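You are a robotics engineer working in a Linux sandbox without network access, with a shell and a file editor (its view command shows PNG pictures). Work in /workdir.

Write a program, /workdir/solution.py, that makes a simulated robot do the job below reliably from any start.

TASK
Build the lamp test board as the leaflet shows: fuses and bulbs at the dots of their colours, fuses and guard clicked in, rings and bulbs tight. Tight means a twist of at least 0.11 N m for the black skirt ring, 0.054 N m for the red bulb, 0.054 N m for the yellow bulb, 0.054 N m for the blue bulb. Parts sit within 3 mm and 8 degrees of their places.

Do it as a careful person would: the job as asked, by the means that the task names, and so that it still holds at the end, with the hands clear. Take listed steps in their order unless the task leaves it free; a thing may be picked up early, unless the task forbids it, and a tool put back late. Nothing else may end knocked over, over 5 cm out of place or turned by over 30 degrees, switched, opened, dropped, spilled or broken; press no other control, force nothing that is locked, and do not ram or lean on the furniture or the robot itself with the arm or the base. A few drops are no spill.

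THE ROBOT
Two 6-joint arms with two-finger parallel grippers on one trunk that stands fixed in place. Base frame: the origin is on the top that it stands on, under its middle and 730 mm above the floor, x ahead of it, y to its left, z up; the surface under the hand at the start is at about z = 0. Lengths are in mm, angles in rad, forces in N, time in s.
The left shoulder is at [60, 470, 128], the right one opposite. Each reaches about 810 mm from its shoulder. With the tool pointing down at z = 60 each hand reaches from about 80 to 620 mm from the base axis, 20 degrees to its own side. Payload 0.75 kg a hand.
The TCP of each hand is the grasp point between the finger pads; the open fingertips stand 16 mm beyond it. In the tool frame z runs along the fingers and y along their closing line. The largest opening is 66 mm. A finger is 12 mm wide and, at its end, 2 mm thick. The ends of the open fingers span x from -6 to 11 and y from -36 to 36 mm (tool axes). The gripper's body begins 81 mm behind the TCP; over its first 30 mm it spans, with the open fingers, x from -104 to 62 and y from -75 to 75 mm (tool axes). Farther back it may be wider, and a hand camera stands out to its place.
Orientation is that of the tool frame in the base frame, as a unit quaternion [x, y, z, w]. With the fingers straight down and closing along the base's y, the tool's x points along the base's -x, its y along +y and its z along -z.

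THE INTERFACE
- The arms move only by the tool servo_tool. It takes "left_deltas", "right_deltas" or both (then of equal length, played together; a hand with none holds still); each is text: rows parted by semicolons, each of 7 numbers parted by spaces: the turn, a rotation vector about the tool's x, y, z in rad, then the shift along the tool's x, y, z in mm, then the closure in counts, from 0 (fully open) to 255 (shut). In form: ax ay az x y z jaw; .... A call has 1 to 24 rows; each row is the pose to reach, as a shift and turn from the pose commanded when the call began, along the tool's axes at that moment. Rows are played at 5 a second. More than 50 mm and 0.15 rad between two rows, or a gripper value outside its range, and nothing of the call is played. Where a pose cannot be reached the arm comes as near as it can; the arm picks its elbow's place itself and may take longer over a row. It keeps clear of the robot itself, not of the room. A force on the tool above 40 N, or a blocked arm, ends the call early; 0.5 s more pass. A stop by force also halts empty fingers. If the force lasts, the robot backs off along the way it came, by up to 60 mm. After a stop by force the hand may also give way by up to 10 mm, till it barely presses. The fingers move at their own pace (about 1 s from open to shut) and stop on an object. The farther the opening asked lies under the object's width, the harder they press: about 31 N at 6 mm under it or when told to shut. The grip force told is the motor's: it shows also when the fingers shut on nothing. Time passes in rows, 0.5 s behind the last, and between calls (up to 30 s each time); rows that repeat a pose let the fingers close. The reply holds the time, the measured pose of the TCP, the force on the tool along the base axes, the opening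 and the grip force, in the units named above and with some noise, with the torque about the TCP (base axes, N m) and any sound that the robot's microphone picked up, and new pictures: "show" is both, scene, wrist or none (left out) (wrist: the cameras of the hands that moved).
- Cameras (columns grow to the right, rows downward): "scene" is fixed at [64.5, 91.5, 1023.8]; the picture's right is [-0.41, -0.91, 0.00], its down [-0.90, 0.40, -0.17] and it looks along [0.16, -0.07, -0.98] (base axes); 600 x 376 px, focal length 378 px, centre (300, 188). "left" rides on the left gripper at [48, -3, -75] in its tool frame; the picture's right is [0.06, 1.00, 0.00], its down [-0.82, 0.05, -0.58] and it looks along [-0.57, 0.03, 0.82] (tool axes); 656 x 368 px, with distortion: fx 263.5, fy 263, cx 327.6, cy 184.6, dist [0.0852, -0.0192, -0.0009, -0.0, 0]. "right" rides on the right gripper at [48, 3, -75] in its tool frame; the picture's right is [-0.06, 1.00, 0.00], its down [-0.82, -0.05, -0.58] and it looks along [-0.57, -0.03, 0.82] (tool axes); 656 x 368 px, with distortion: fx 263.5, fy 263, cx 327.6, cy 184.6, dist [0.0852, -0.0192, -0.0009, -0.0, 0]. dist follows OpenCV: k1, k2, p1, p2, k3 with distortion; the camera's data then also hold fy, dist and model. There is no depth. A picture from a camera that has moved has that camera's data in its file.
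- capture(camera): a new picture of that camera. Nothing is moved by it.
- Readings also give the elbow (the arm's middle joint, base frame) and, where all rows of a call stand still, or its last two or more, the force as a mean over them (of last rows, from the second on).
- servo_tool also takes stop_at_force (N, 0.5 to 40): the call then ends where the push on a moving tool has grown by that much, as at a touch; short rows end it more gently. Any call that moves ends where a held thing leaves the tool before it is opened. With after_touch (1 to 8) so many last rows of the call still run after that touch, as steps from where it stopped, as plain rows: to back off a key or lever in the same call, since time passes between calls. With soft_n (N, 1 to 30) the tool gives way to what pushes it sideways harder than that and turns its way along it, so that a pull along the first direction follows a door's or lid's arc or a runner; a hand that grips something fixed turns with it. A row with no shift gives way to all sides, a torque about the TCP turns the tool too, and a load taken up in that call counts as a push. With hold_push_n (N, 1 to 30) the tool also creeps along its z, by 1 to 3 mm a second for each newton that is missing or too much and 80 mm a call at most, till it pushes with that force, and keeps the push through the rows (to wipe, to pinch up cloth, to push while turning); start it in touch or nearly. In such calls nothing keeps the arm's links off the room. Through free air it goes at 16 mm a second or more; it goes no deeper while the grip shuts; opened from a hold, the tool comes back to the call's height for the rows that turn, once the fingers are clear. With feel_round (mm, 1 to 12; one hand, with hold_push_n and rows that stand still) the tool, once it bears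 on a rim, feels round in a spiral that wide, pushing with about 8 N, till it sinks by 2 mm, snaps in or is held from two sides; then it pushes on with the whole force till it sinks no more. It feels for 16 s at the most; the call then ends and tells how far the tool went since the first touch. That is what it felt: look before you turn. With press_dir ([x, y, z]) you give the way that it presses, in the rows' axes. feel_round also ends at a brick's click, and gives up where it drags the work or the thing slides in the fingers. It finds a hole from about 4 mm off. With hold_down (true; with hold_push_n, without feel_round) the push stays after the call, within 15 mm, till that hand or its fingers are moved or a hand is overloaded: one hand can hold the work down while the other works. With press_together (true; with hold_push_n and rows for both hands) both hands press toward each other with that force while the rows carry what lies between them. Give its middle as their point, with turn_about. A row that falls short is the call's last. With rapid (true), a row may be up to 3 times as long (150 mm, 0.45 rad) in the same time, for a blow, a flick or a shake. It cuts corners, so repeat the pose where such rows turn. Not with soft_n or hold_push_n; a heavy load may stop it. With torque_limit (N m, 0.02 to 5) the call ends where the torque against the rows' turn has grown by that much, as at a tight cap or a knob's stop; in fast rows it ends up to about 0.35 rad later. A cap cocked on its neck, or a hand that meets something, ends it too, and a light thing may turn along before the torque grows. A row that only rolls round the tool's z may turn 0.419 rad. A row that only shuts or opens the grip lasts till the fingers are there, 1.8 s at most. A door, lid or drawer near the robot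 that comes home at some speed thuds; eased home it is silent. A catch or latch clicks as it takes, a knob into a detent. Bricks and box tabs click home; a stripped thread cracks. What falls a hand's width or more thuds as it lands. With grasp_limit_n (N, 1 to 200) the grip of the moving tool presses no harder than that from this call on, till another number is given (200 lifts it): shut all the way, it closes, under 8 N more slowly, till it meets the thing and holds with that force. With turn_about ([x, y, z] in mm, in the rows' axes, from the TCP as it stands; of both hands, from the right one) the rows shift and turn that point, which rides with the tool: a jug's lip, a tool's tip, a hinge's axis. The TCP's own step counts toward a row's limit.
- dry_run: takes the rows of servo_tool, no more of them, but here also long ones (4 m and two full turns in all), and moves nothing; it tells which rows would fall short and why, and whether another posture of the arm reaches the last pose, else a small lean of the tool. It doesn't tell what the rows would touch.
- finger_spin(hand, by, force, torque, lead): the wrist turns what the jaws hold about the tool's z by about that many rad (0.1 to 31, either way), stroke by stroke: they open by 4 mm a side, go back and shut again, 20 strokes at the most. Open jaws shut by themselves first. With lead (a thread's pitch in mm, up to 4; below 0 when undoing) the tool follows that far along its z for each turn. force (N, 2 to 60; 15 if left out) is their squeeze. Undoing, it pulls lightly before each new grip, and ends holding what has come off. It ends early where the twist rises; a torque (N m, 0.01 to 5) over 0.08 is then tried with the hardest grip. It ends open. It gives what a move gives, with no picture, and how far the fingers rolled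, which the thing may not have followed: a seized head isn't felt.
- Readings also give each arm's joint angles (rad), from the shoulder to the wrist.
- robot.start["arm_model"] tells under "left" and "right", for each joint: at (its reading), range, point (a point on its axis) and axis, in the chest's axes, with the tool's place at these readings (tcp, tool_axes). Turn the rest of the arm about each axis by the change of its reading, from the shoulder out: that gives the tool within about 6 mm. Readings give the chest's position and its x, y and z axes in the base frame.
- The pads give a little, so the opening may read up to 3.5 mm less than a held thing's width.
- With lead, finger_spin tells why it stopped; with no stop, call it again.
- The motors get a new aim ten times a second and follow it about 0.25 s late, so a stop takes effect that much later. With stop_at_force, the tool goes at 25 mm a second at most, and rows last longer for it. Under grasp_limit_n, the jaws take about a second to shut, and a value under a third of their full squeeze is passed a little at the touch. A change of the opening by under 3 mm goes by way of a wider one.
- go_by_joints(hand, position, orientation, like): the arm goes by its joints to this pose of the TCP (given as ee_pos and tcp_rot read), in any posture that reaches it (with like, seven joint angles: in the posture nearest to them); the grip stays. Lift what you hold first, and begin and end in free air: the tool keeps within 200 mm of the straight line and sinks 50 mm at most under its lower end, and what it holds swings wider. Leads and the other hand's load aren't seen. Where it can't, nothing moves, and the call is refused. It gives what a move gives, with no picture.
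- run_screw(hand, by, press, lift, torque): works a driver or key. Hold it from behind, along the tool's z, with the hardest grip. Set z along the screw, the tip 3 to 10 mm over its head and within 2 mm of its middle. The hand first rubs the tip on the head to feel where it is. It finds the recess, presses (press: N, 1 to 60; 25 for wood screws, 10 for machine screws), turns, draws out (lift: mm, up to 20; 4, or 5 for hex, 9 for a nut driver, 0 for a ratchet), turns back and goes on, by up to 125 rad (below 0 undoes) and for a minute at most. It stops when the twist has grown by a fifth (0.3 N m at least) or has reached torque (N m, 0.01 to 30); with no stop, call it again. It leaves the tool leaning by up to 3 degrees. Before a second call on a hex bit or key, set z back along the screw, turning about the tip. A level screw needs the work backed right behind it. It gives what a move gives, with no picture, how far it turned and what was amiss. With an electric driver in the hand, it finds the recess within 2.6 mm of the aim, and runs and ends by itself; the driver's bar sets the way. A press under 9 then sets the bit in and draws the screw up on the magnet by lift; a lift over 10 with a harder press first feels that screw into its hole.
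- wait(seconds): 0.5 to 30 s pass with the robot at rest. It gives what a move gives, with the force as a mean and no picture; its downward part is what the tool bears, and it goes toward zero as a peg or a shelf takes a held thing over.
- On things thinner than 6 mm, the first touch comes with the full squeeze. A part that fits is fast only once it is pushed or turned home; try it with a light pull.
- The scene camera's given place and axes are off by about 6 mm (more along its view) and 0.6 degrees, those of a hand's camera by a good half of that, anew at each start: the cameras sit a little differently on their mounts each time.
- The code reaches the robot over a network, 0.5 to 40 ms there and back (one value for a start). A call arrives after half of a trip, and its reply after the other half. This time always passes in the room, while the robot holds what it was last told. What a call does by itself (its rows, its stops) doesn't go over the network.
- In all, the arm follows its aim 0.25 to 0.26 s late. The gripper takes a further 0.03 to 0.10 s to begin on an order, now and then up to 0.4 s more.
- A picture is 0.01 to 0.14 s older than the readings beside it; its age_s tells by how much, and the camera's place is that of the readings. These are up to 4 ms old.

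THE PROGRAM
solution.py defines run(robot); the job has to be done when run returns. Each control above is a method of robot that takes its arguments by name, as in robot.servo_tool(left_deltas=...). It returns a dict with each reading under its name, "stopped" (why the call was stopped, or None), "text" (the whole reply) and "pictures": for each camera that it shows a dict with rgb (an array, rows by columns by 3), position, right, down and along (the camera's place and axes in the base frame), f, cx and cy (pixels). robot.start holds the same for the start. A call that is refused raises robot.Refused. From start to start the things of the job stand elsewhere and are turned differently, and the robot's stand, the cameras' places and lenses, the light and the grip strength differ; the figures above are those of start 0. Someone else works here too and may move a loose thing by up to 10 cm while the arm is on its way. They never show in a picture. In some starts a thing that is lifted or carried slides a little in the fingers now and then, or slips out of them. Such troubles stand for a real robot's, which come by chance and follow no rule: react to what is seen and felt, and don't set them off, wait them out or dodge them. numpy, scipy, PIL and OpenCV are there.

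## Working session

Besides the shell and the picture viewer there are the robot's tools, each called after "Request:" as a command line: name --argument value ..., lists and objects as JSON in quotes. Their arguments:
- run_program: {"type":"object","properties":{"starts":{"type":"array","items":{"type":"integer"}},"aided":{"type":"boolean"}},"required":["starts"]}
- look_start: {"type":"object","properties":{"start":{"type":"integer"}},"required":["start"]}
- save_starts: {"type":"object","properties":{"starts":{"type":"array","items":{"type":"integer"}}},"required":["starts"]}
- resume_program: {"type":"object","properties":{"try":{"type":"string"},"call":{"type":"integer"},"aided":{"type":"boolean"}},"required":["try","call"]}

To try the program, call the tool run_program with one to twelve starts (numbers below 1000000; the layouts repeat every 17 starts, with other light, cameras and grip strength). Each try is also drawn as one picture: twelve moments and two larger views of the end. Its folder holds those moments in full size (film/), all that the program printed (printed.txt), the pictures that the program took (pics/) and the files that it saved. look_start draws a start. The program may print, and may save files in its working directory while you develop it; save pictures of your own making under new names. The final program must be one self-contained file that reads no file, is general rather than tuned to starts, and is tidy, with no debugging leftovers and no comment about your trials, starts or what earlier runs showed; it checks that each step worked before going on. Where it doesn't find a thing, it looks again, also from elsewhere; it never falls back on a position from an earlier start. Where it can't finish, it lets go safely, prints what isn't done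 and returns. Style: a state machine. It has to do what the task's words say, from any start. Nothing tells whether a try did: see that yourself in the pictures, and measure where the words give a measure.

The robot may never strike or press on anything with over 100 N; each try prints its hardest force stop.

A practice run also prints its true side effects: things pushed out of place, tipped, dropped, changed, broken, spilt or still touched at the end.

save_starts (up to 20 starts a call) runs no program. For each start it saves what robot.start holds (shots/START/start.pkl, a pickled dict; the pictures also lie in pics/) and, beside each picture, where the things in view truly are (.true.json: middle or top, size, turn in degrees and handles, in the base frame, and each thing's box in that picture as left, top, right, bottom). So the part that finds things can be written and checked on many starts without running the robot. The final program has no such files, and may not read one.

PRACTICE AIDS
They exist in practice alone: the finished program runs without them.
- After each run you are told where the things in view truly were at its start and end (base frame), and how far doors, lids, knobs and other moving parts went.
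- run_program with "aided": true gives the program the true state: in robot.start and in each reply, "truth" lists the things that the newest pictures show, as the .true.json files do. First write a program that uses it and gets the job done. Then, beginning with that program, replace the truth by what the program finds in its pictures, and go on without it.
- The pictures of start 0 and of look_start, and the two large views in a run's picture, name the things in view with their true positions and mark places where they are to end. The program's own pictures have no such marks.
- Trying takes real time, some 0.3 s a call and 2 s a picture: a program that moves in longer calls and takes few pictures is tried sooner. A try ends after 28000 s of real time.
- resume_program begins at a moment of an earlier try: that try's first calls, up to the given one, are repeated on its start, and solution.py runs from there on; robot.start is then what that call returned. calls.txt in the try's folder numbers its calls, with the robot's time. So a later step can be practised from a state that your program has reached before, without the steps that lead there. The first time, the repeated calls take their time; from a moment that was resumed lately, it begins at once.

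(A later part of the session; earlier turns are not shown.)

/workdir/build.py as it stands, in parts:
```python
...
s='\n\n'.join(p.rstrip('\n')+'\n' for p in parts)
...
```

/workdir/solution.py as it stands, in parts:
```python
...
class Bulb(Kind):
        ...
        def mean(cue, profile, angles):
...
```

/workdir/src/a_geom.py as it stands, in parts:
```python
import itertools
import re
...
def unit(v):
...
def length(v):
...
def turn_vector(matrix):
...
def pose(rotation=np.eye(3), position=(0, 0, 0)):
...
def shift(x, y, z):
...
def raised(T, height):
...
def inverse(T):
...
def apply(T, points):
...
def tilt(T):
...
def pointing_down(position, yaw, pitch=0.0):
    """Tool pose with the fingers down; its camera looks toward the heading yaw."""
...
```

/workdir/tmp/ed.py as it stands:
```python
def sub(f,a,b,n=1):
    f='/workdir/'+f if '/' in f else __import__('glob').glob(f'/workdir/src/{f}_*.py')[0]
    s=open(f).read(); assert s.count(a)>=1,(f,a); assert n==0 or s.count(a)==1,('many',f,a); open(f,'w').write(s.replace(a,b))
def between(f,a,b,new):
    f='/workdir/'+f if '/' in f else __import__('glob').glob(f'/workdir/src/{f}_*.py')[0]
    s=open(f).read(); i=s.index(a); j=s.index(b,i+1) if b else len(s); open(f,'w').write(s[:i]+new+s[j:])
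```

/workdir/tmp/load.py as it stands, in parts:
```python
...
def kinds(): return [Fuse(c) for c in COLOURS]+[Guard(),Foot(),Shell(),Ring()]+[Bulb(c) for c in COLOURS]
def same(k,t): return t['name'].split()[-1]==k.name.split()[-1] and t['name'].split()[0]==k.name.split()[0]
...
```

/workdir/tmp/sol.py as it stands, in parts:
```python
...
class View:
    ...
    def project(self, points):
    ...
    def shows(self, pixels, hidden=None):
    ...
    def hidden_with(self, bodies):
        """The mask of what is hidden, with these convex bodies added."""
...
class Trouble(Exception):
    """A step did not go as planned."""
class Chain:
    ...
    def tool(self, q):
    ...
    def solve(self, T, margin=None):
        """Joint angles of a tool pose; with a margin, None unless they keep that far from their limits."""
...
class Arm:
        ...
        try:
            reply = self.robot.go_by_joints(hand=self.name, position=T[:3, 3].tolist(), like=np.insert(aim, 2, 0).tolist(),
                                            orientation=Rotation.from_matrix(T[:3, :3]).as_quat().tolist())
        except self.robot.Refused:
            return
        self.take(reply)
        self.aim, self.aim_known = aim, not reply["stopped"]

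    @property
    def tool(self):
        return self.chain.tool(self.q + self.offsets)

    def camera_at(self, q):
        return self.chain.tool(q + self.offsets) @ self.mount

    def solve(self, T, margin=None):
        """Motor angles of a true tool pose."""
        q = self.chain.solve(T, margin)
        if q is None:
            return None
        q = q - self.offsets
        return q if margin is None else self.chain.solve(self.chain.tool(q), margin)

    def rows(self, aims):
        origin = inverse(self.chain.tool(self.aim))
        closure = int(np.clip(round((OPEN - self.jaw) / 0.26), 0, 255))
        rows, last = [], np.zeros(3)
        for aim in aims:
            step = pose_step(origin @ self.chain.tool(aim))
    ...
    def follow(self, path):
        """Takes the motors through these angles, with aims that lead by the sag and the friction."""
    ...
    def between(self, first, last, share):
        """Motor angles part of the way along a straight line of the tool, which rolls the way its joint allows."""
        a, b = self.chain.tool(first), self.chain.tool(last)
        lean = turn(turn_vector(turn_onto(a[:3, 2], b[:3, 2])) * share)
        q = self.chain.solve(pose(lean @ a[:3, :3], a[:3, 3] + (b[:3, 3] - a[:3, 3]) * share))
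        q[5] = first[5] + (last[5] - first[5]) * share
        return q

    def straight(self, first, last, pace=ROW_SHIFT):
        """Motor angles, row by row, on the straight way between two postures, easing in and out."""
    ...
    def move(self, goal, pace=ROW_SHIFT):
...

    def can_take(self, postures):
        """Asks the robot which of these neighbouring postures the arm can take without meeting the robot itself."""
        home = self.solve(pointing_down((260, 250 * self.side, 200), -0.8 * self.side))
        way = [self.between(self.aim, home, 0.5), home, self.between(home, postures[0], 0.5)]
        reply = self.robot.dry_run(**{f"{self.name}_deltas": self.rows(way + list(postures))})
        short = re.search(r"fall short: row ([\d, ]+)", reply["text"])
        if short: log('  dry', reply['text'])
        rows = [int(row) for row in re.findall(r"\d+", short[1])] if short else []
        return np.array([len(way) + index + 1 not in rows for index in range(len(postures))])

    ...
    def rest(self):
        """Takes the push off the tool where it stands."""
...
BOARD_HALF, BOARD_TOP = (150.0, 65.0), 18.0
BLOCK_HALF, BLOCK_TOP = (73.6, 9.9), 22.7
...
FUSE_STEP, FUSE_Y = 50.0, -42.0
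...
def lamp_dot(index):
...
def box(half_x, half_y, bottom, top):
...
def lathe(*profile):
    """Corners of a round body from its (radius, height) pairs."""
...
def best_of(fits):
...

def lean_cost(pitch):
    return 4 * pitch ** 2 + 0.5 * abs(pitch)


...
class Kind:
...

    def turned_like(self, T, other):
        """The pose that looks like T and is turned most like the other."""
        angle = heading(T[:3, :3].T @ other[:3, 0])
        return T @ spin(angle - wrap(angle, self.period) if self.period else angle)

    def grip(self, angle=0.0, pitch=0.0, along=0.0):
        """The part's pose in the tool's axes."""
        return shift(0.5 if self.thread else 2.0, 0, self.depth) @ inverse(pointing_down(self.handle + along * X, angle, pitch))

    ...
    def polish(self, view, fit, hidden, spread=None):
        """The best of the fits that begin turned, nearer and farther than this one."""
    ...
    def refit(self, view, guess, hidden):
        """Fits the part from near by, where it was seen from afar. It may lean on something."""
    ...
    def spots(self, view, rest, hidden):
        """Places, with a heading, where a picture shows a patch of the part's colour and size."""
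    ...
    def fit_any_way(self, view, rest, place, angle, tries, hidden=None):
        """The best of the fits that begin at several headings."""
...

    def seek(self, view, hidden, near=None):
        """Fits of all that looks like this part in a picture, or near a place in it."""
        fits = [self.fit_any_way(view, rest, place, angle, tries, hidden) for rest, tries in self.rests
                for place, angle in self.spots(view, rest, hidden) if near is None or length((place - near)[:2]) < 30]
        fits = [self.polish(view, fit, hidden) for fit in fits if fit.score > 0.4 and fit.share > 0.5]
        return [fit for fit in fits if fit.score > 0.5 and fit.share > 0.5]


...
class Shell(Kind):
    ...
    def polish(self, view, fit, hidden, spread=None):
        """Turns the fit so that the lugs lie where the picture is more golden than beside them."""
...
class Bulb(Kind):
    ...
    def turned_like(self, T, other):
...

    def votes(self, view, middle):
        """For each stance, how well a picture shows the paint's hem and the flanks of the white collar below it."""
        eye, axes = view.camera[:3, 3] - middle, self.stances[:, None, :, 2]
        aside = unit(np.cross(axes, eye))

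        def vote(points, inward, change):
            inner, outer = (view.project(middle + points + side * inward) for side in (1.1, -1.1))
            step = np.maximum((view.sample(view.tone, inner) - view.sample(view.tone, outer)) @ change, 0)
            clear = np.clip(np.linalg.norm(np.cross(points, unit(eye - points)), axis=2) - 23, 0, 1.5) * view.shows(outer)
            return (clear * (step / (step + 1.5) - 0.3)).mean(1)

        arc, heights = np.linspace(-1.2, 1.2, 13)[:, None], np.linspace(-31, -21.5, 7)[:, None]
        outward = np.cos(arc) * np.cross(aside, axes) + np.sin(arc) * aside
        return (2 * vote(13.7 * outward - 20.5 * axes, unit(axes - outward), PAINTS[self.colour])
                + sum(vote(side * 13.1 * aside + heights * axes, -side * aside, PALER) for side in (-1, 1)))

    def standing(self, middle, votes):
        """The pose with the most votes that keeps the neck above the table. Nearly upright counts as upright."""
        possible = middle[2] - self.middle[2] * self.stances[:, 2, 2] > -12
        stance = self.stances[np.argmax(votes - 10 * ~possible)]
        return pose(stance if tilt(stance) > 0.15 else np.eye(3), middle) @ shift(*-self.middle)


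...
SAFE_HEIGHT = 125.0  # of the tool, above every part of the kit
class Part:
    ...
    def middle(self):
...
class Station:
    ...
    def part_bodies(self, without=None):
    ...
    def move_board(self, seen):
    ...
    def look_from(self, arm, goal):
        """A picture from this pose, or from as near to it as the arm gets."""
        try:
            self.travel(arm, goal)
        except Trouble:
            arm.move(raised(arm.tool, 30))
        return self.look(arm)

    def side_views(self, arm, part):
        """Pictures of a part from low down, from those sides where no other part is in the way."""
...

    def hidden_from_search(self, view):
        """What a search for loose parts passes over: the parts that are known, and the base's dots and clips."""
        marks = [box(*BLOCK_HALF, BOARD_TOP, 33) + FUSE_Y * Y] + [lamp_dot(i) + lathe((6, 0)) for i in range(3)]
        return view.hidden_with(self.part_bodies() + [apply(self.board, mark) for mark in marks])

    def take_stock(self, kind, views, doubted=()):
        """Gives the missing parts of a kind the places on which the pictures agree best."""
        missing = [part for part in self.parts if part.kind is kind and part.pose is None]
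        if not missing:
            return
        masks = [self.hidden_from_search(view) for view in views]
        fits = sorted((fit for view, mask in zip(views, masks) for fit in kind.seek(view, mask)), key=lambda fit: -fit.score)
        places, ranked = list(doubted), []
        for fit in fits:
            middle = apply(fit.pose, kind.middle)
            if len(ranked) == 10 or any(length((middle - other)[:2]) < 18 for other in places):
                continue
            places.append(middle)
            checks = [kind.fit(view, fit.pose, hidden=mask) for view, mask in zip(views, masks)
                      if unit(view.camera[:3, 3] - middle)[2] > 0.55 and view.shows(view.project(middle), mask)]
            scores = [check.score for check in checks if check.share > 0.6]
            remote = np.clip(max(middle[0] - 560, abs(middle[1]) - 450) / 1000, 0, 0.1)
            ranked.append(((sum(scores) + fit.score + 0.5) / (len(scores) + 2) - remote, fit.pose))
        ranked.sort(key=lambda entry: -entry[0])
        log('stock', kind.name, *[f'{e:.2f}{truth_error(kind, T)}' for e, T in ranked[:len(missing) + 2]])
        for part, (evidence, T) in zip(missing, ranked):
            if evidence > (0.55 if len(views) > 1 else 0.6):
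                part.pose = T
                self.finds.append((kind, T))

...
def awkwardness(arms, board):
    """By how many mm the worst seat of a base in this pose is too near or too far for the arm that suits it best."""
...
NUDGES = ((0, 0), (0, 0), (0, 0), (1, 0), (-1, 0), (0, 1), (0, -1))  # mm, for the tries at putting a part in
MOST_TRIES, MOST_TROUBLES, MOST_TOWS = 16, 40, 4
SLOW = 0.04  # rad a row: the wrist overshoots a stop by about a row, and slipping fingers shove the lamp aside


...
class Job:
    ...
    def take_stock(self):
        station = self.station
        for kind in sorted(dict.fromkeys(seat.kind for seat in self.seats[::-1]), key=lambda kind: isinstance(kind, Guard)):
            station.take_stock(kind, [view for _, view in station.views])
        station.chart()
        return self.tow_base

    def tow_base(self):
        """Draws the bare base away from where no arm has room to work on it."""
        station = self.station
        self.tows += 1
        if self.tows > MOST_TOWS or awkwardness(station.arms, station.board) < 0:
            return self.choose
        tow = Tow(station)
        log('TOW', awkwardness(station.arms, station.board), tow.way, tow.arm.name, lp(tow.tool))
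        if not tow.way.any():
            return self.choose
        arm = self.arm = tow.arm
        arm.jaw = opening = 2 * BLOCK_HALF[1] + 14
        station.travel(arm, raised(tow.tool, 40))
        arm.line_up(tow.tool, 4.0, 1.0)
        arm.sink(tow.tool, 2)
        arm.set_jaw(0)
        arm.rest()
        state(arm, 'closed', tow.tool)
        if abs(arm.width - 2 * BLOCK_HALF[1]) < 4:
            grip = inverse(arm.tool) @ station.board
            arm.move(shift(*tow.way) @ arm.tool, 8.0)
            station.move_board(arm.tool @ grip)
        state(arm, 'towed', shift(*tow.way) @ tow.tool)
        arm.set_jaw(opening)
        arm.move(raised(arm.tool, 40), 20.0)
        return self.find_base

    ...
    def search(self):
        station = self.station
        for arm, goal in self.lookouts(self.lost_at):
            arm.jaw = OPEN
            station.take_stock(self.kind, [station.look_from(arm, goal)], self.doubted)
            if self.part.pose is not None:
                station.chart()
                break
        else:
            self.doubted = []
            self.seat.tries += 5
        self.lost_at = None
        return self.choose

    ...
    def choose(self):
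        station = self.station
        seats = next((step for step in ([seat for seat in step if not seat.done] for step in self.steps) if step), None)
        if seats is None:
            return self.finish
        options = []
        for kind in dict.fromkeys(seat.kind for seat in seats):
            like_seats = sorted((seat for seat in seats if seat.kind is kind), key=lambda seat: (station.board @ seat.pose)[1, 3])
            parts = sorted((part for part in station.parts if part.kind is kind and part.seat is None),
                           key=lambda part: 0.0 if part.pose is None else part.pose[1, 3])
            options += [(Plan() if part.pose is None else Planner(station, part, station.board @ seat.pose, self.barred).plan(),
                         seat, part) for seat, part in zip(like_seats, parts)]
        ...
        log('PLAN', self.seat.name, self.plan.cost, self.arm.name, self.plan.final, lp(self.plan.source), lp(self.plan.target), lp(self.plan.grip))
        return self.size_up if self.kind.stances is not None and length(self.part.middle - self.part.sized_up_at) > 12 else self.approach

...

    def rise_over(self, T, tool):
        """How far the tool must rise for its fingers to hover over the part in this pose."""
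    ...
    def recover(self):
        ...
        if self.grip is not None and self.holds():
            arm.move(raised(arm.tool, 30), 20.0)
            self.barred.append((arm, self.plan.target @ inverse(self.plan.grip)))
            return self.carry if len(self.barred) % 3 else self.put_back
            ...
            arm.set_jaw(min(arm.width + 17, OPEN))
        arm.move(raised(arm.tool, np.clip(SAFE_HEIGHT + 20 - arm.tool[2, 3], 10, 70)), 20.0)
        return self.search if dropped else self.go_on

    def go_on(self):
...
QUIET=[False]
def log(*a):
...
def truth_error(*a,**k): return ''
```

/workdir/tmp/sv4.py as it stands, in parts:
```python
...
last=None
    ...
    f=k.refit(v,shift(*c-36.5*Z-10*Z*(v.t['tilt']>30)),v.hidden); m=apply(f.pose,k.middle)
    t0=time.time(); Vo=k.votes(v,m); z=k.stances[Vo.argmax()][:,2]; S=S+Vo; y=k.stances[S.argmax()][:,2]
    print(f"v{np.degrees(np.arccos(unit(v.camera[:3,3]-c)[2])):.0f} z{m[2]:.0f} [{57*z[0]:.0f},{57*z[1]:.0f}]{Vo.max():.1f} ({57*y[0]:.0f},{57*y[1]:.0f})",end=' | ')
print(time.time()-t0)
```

View /workdir/tmp/a.png

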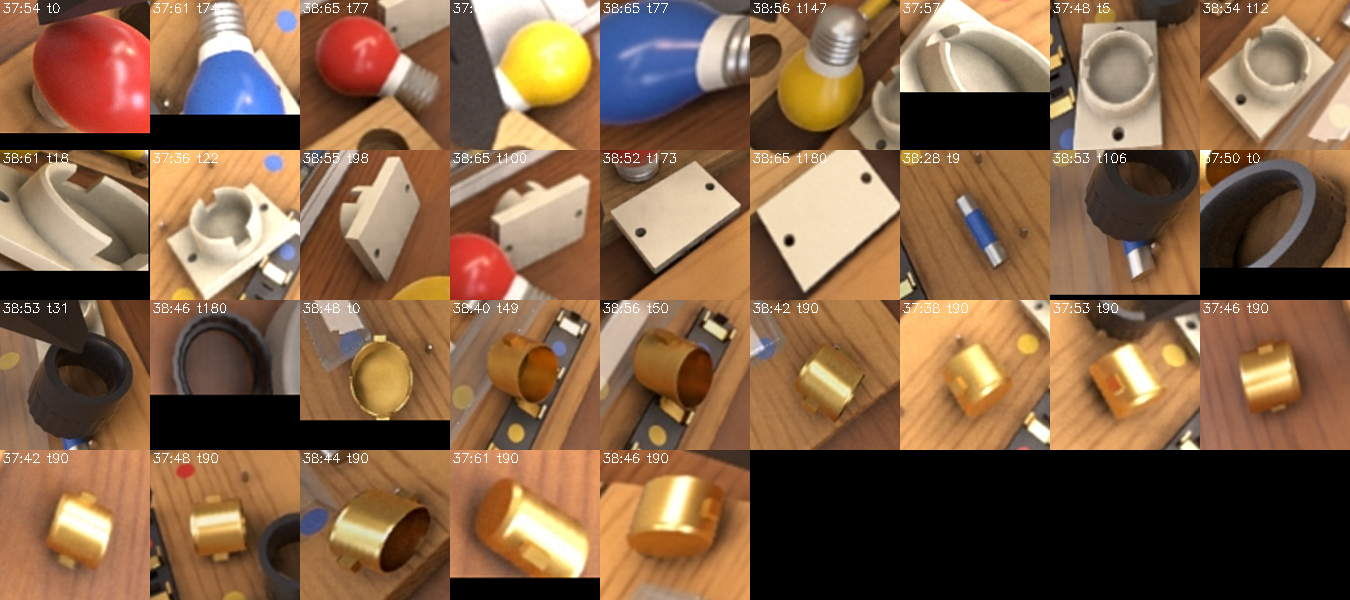

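```bash
cd /workdir && cat > tmp/e1.py <<'EOF'
from ed import *
# joint limits and retreat
sub('c','''        q[5] = first[5] + (last[5] - first[5]) * share
        return q
''','''        q[5] = first[5] + (last[5] - first[5]) * share
        return np.clip(q, *(self.chain.limits + (0.025, -0.025)).T)
''')
sub('c','''    def can_take(self, postures):''','''    @property
    def home(self):
        """A posture that is far from all limits."""
        return self.solve(pointing_down((260, 250 * self.side, 200), -0.8 * self.side))

    def retreat(self, rise):
        """Lifts the tool. Where the arm cannot go straight up, it also makes for home."""
        for share in (0, 0.15, 0.4):
            with contextlib.suppress(Trouble):
                return self.follow(self.straight(self.q, self.between(self.solve(raised(self.tool, rise)), self.home, share), 20.0))
        raise Trouble(f"the {self.name} arm is stuck")

    def can_take(self, postures):''')
sub('c','''        home = self.solve(pointing_down((260, 250 * self.side, 200), -0.8 * self.side))
        way = [self.between(self.aim, home, 0.5), home, self.between(home, postures[0], 0.5)]
''','''        way = [self.between(self.aim, self.home, 0.5), self.home, self.between(self.home, postures[0], 0.5)]
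''')
sub('a','import itertools','import contextlib\nimport itertools')
sub('h','            arm.move(raised(arm.tool, 30))\n','            arm.retreat(30)\n')
sub('j','            arm.move(raised(arm.tool, 30), 20.0)\n','            arm.retreat(30)\n')
sub('j','''        arm.move(raised(arm.tool, np.clip(SAFE_HEIGHT + 20 - arm.tool[2, 3], 10, 70)), 20.0)
        return self.search if dropped else self.go_on
''','''        arm.retreat(np.clip(SAFE_HEIGHT + 20 - arm.tool[2, 3], 10, 70))
        return self.search if dropped else self.go_on
''')
# tow
sub('j','''        if self.tows > MOST_TOWS or awkwardness(station.arms, station.board) < 0:''','''        if self.tows > MOST_TOWS or awkwardness(station.arms, station.board) < 5 * self.tows:''')
sub('j','''            arm.move(shift(*tow.way) @ arm.tool, 8.0)
            station.move_board(arm.tool @ grip)
''','''            arm.move(shift(*tow.way + TOWING_LAG * unit(tow.way)) @ arm.tool, 8.0)
            arm.rest()
            station.move_board(arm.tool @ grip)
''')
sub('j','MOST_TOWS = 16, 40, 4\n','MOST_TOWS = 16, 40, 4\nTOWING_LAG = 11.0  # mm by which the soft arm trails its aim under the base\'s friction\n')
# bulb
between('g','''    def turned_like(self, T, other):
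        return shift(''','''    def votes(''','''    def turned_like(self, T, other):
        """A bulb that has stayed in its place keeps its axis, unless it lies with its neck in plain view."""
        step = apply(T, self.middle) - apply(other, self.middle)
        if length(step) > 12 or tilt(T) > 0.8 and tilt(inverse(T) @ other) < 0.4:
            return super().turned_like(T, other)
        return shift(*step) @ other

''')
sub('g','''            clear = np.clip(np.linalg.norm(np.cross(points, unit(eye - points)), axis=2) - 23, 0, 1.5) * view.shows(outer)
            return (clear * (step / (step + 1.5) - 0.3)).mean(1)
''','''            clear = np.clip(np.linalg.norm(np.cross(points, unit(eye - points)), axis=2) - 22.7, 0, 1) * view.shows(outer)
            return (clear * (step / (step + 1.5) - 0.3)).mean(1) / np.maximum(clear.mean(1), 0.7)
''')
between('g','''    def standing(''',None,'''    def standing(self, middle, votes, axis):
        """The pose with the most votes near this axis that keeps the neck above the table. Nearly upright counts as upright."""
        axes = self.stances[:, :, 2]
        buried = middle[2] - self.middle[2] * axes[:, 2] < -12
        stance = self.stances[np.argmax(votes - 0.5 * np.linalg.norm(axes - axis, axis=1) - 10 * buried)]
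        return pose(stance if tilt(stance) > 0.07 else np.eye(3), middle) @ shift(*-self.middle)
''')
between('j','''        return self.size_up if self.kind.stances''','''    def rise_over(''','''        return self.size_up if self.stance_unknown() else self.approach

    def stance_unknown(self):
        return self.kind.stances is not None and length((self.part.middle - self.part.sized_up_at)[:2]) > 5 + self.seat.tries

    def size_up(self):
        """Looks at a bulb from three sides, since from above its ball hides which way it points."""
        kind, part, middles, votes = self.kind, self.part, [], 0.0
        for view in self.station.side_views(self.arm, part):
            fit = kind.refit(view, part.pose, view.hidden)
            if fit.score > 0.55:
                middles.append(apply(fit.pose, kind.middle))
                votes = votes + kind.votes(view, middles[-1])
            #D log('  sized', fit.score, np.max(votes), np.degrees(turn_vector(kind.stances[np.argmax(votes)])), truth_error(kind, fit.pose))
            if len(middles) == 3:
                break
        part.sized_up_at = np.mean(middles or [part.middle], 0)
        part.pose = kind.standing(part.sized_up_at, votes, part.pose[:3, 2])
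        self.seat.tries -= 0.75
        return self.choose

''')
# search on the board and leaning
sub('g','''    def seek(self, view, hidden, near=None):
        """Fits of all that looks like this part in a picture, or near a place in it."""
        fits = [self.fit_any_way(view, rest, place, angle, tries, hidden) for rest, tries in self.rests
                for place, angle in self.spots(view, rest, hidden) if near is None or length((place - near)[:2]) < 30]
        fits = [self.polish(view, fit, hidden) for fit in fits if fit.score > 0.4 and fit.share > 0.5]
        return [fit for fit in fits if fit.score > 0.5 and fit.share > 0.5]
''','''    def first_fits(self, view, hidden, rests, near=None):
        return [self.fit_any_way(view, rest, place, angle, tries, hidden) for rest, tries in rests
                for place, angle in self.spots(view, rest, hidden) if near is None or length((place - near)[:2]) < 30]

    def seek(self, view, hidden, near=None):
        """Fits of all that looks like this part in a picture, or near a place in it."""
        fits = [self.polish(view, fit, hidden) for fit in self.first_fits(view, hidden, self.rests, near) if likely(fit, 0.4)]
        return [fit for fit in fits if likely(fit, 0.5)]

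    def seek_fallen(self, view, hidden):
        """The same for a part that may also lie on the base or lean on something."""
        rests = [(raised(rest, height), tries) for rest, tries in self.rests for height in (0, BOARD_TOP + 1)]
        fits = sorted((fit for fit in self.first_fits(view, hidden, rests) if likely(fit, 0.3)), key=lambda fit: -fit.score)
        return [fit for fit in (self.refit(view, fit.pose, hidden) for fit in fits[:4]) if likely(fit, 0.5)]
''')
sub('g','''def lean_cost(pitch):''','''def likely(fit, score):
    return fit.score > score and fit.share > 0.5


def lean_cost(pitch):''')
between('h','''    def hidden_from_search(''','''    def take_stock(''','''    def hidden_from_search(self, view, kind):
        """What a search for loose parts passes over: the solid parts that are known, and the base's dots and clips."""
        marks = [lamp_dot(i) + lathe((6, 0)) for i in range(3)] + [box(*BLOCK_HALF, BOARD_TOP, 33) + FUSE_Y * Y] * kind.clicks
        guard = next(part for part in self.parts if isinstance(part.kind, Guard))
        return view.hidden_with(self.part_bodies(guard) + [apply(self.board, mark) for mark in marks])

''')
sub('h','def take_stock(self, kind, views, doubted=()):','def take_stock(self, kind, views, seek, doubted=()):')
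sub('h','self.hidden_from_search(view) for','self.hidden_from_search(view, kind) for')
sub('h','for fit in kind.seek(view, mask))','for fit in seek(view, mask))')
sub('j','[view for _, view in station.views])','[view for _, view in station.views], kind.seek)')
sub('j','[station.look_from(arm, goal)], self.doubted)','[station.look_from(arm, goal)], self.kind.seek_fallen, self.doubted)')
EOF
cd tmp && python3 e1.py && cd .. && head -12 src/a_geom.py && sed -i 's/y=k.stances\[S.argmax()\]\[:,2\]/y=k.standing(m,S,f.pose[:3,2] if v.t["tilt"]>30 else Z)[:3,2]/; s/ z{m\[2\]:.0f} \[{57\*z\[0\]:.0f},{57\*z\[1\]:.0f}\]{Vo.max():.1f}//' tmp/sv4.py && python3 tmp/sv4.py
```

```text
import contextlib
import itertools
import re

import cv2
import numpy as np
from scipy.optimize import least_squares
from scipy.spatial.transform import Rotation

# ---------------------------------------------------------------- geometry

X, Y, Z = np.eye(3)

 36 blue bulb 0: v39 (4,-6) | v55 (0,0) | v52 (0,0) | v55 (0,0) | 
 36 red bulb 8: v57 (-7,-2) | v51 (-7,2) | v52 (-7,2) | v56 (-7,2) | v57 (-7,2) | v31 (-7,2) | v32 (-7,2) | 
 36 yellow bulb 8: v55 (-6,5) | v54 (-7,2) | v54 (-7,2) | v56 (-7,2) | v55 (-7,2) | v37 (-7,2) | v36 (-7,2) | 
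 37 red bulb 0: v56 (0,0) | v55 (0,0) | v53 (0,0) | 
 37 yellow bulb 0: v56 (0,0) | v55 (0,0) | v51 (0,0) | 
 37 blue bulb 0: v56 (0,0) | v52 (0,0) | v55 (0,0) | 
 38 red bulb 0: v55 (0,0) | v56 (0,0) | v56 (0,0) | 
 38 yellow bulb 8: v54 (-5,-1) | v56 (-7,2) | v55 (-5,2) | 
 38 blue bulb 0: v55 (0,0) | v55 (0,0) | v55 (0,0) | v55 (0,0) | 
 40 yellow bulb 0: v60 (0,0) | v55 (0,0) | v55 (0,0) | 
 40 yellow bulb 77: v44 (-55,16) | v53 (-51,23) | 
 41 blue bulb 83: v54 (-49,28) | v46 (-9,56) | v54 (-18,53) | 
 41 red bulb 10: v55 (-8,-1) | v55 (-10,3) | v57 (-10,3) | v56 (-10,3) | v42 (-10,3) | v44 (-10,3) | 
 41 yellow bulb 9: v52 (-6,4) | v55 (-6,4) | v44 (-3,6) | v56 (-3,6) | v36 (-3,6) | v38 (-3,6) | 0.028513669967651367
```

```bash
cd /workdir && cat > tmp/dr2.py <<'EOF'
from dr import *
import time
QUIET[0]=True; K={k.name:k for k in kinds()}; last=None
for w,t,v in sorted(out,key=lambda o:(o[0],o[1]['tilt'],o[1]['centre'])):
    k=[k for k in K.values() if same(k,t)][0]; c=np.array(t['centre']); u=v.project(c)
    if not(40<u[0]<616 and 30<u[1]<338): continue
    if len(sys.argv)>1 and w not in sys.argv: continue
    t0=time.time(); F=k.seek_fallen(v,v.hidden); t0=time.time()-t0
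    mid=(k.corners.max(0)+k.corners.min(0))/2; F=[f for f in F if length(apply(f.pose,mid)-c)<40]
    if (w,t['tilt'],t['foot_top_z'][0])!=last: last=(w,t['tilt'],t['foot_top_z'][0]); print('\n',*last,end=': ')
    if F: f=best_of(F); d=apply(f.pose,mid)-c; print(f"{f.score:.2f} t{np.degrees(tilt(f.pose)):.0f} {d[0]:.0f},{d[1]:.0f},{d[2]:.0f}",end=' | ')
    else: print('-',end=' | ')
print(t0)
EOF
python3 tmp/dr2.py
```

```text
 bulb 0 19.0: 1.00 t0 -2,0,-2 | - | 
 bulb 74 18.0: 0.78 t0 -13,10,-13 | 
 bulb 77 -13.0: 0.94 t78 4,-7,-5 | 0.98 t77 1,-1,-6 | 
 bulb 77 -16.0: 1.00 t76 4,-7,-1 | 
 bulb 147 -8.0: 0.76 t64 11,-7,-22 | 
 bulb 148 -8.0: 0.77 t78 5,-10,-15 | 
 foot 0 19.0: 0.88 t1 -3,-0,1 | 
 foot 5 19.0: 0.75 t1 -2,3,-5 | 
 foot 8 19.0: - | 
 foot 12 19.0: 0.86 t11 3,-4,-1 | 0.92 t12 4,-5,-2 | 0.87 t10 5,-4,-4 | 0.85 t12 4,0,-5 | 
 foot 13 19.0: 0.80 t13 4,-1,-5 | 0.53 t1 6,-12,-7 | - | - | 
 foot 18 19.0: 0.94 t18 3,-4,-1 | 0.61 t6 6,-6,-25 | 0.73 t14 10,-19,-17 | 0.91 t18 3,-3,1 | 
 foot 22 19.0: 0.89 t22 -2,-0,-1 | 0.78 t20 -2,-3,-4 | - | 
 foot 98 -2.0: - | - | 0.69 t33 7,-9,-8 | 
 foot 100 -3.0: - | 
 foot 173 0.0: 0.70 t6 1,-3,16 | 0.73 t1 2,-5,14 | 0.63 t5 6,-6,10 | 0.67 t3 0,-6,9 | 0.66 t0 -0,-5,17 | 0.78 t6 2,-4,13 | 0.75 t5 1,-4,14 | 
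 foot 174 0.0: 0.68 t0 15,-13,-2 | 
 foot 180 0.0: 0.79 t1 3,-5,16 | 
 fuse 9 19.0: 0.91 t0 1,-5,2 | 
 fuse 106 18.0: 0.92 t0 2,-4,-1 | 0.90 t0 1,-2,1 | 0.88 t0 2,-3,1 | 0.94 t0 2,-2,-5 | 0.94 t1 1,-2,-3 | 0.84 t0 4,-4,-3 | - | - | - | - | - | 
 ring 0 19.0: 0.89 t0 -2,1,-1 | 0.82 t1 -1,-0,-1 | 0.76 t1 -3,2,-1 | - | 0.93 t0 -3,1,-1 | 0.95 t0 -4,-0,0 | 0.77 t0 -3,1,-2 | 
 ring 31 16.0: 0.61 t22 4,-0,-8 | - | - | 0.63 t15 -3,-2,-7 | - | 
 shell 49 22.0: 0.54 t0 -1,-11,-34 | 0.54 t0 5,12,-34 | 
 shell 50 22.0: 0.65 t9 5,-9,-33 | - | - | 
 shell 90 -8.0: 0.60 t0 -2,3,-4 | 
 shell 90 -6.0: 0.60 t0 -3,0,-3 | 
 shell 90 11.0: 0.52 t0 3,-2,-21 | 0.66 t0 -1,15,-22 | - | 
 shell 90 15.0: 0.61 t0 2,-5,-3 | 0.60 t0 -5,9,-22 | 0.56 t11 -5,-0,6 | 1.8764495849609375
```

```bash
cd /workdir && cat > dev/t10.py <<'EOF'
_on_state=on_state
def on_state(job,state):
    _on_state(job,state)
    done=sum(s.done for s in job.seats)
    if done!=getattr(on_state,'done',-1): on_state.done,on_state.t=done,SPY.clock
    if on_state.t==0 and 'SAVED' in globals(): on_state.t=SPY.clock
    if SPY.clock>1900 or SPY.clock-on_state.t>420: raise RuntimeError('time')
EOF
python3 build.py common t10 && timeout 500 python3 tmp/sim.py 3 2>&1 | tail -5
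```

```text
2397 lines
Not done: red fuse, yellow fuse, blue fuse, guard, cream foot at the red dot, cream foot at the yellow dot, cream foot at the blue dot, brass shell at the red dot, brass shell at the yellow dot, brass shell at the blue dot, black ring at the red dot, black ring at the yellow dot, black ring at the blue dot, red bulb at the red dot, yellow bulb at the yellow dot, blue bulb at the blue dot
73
```

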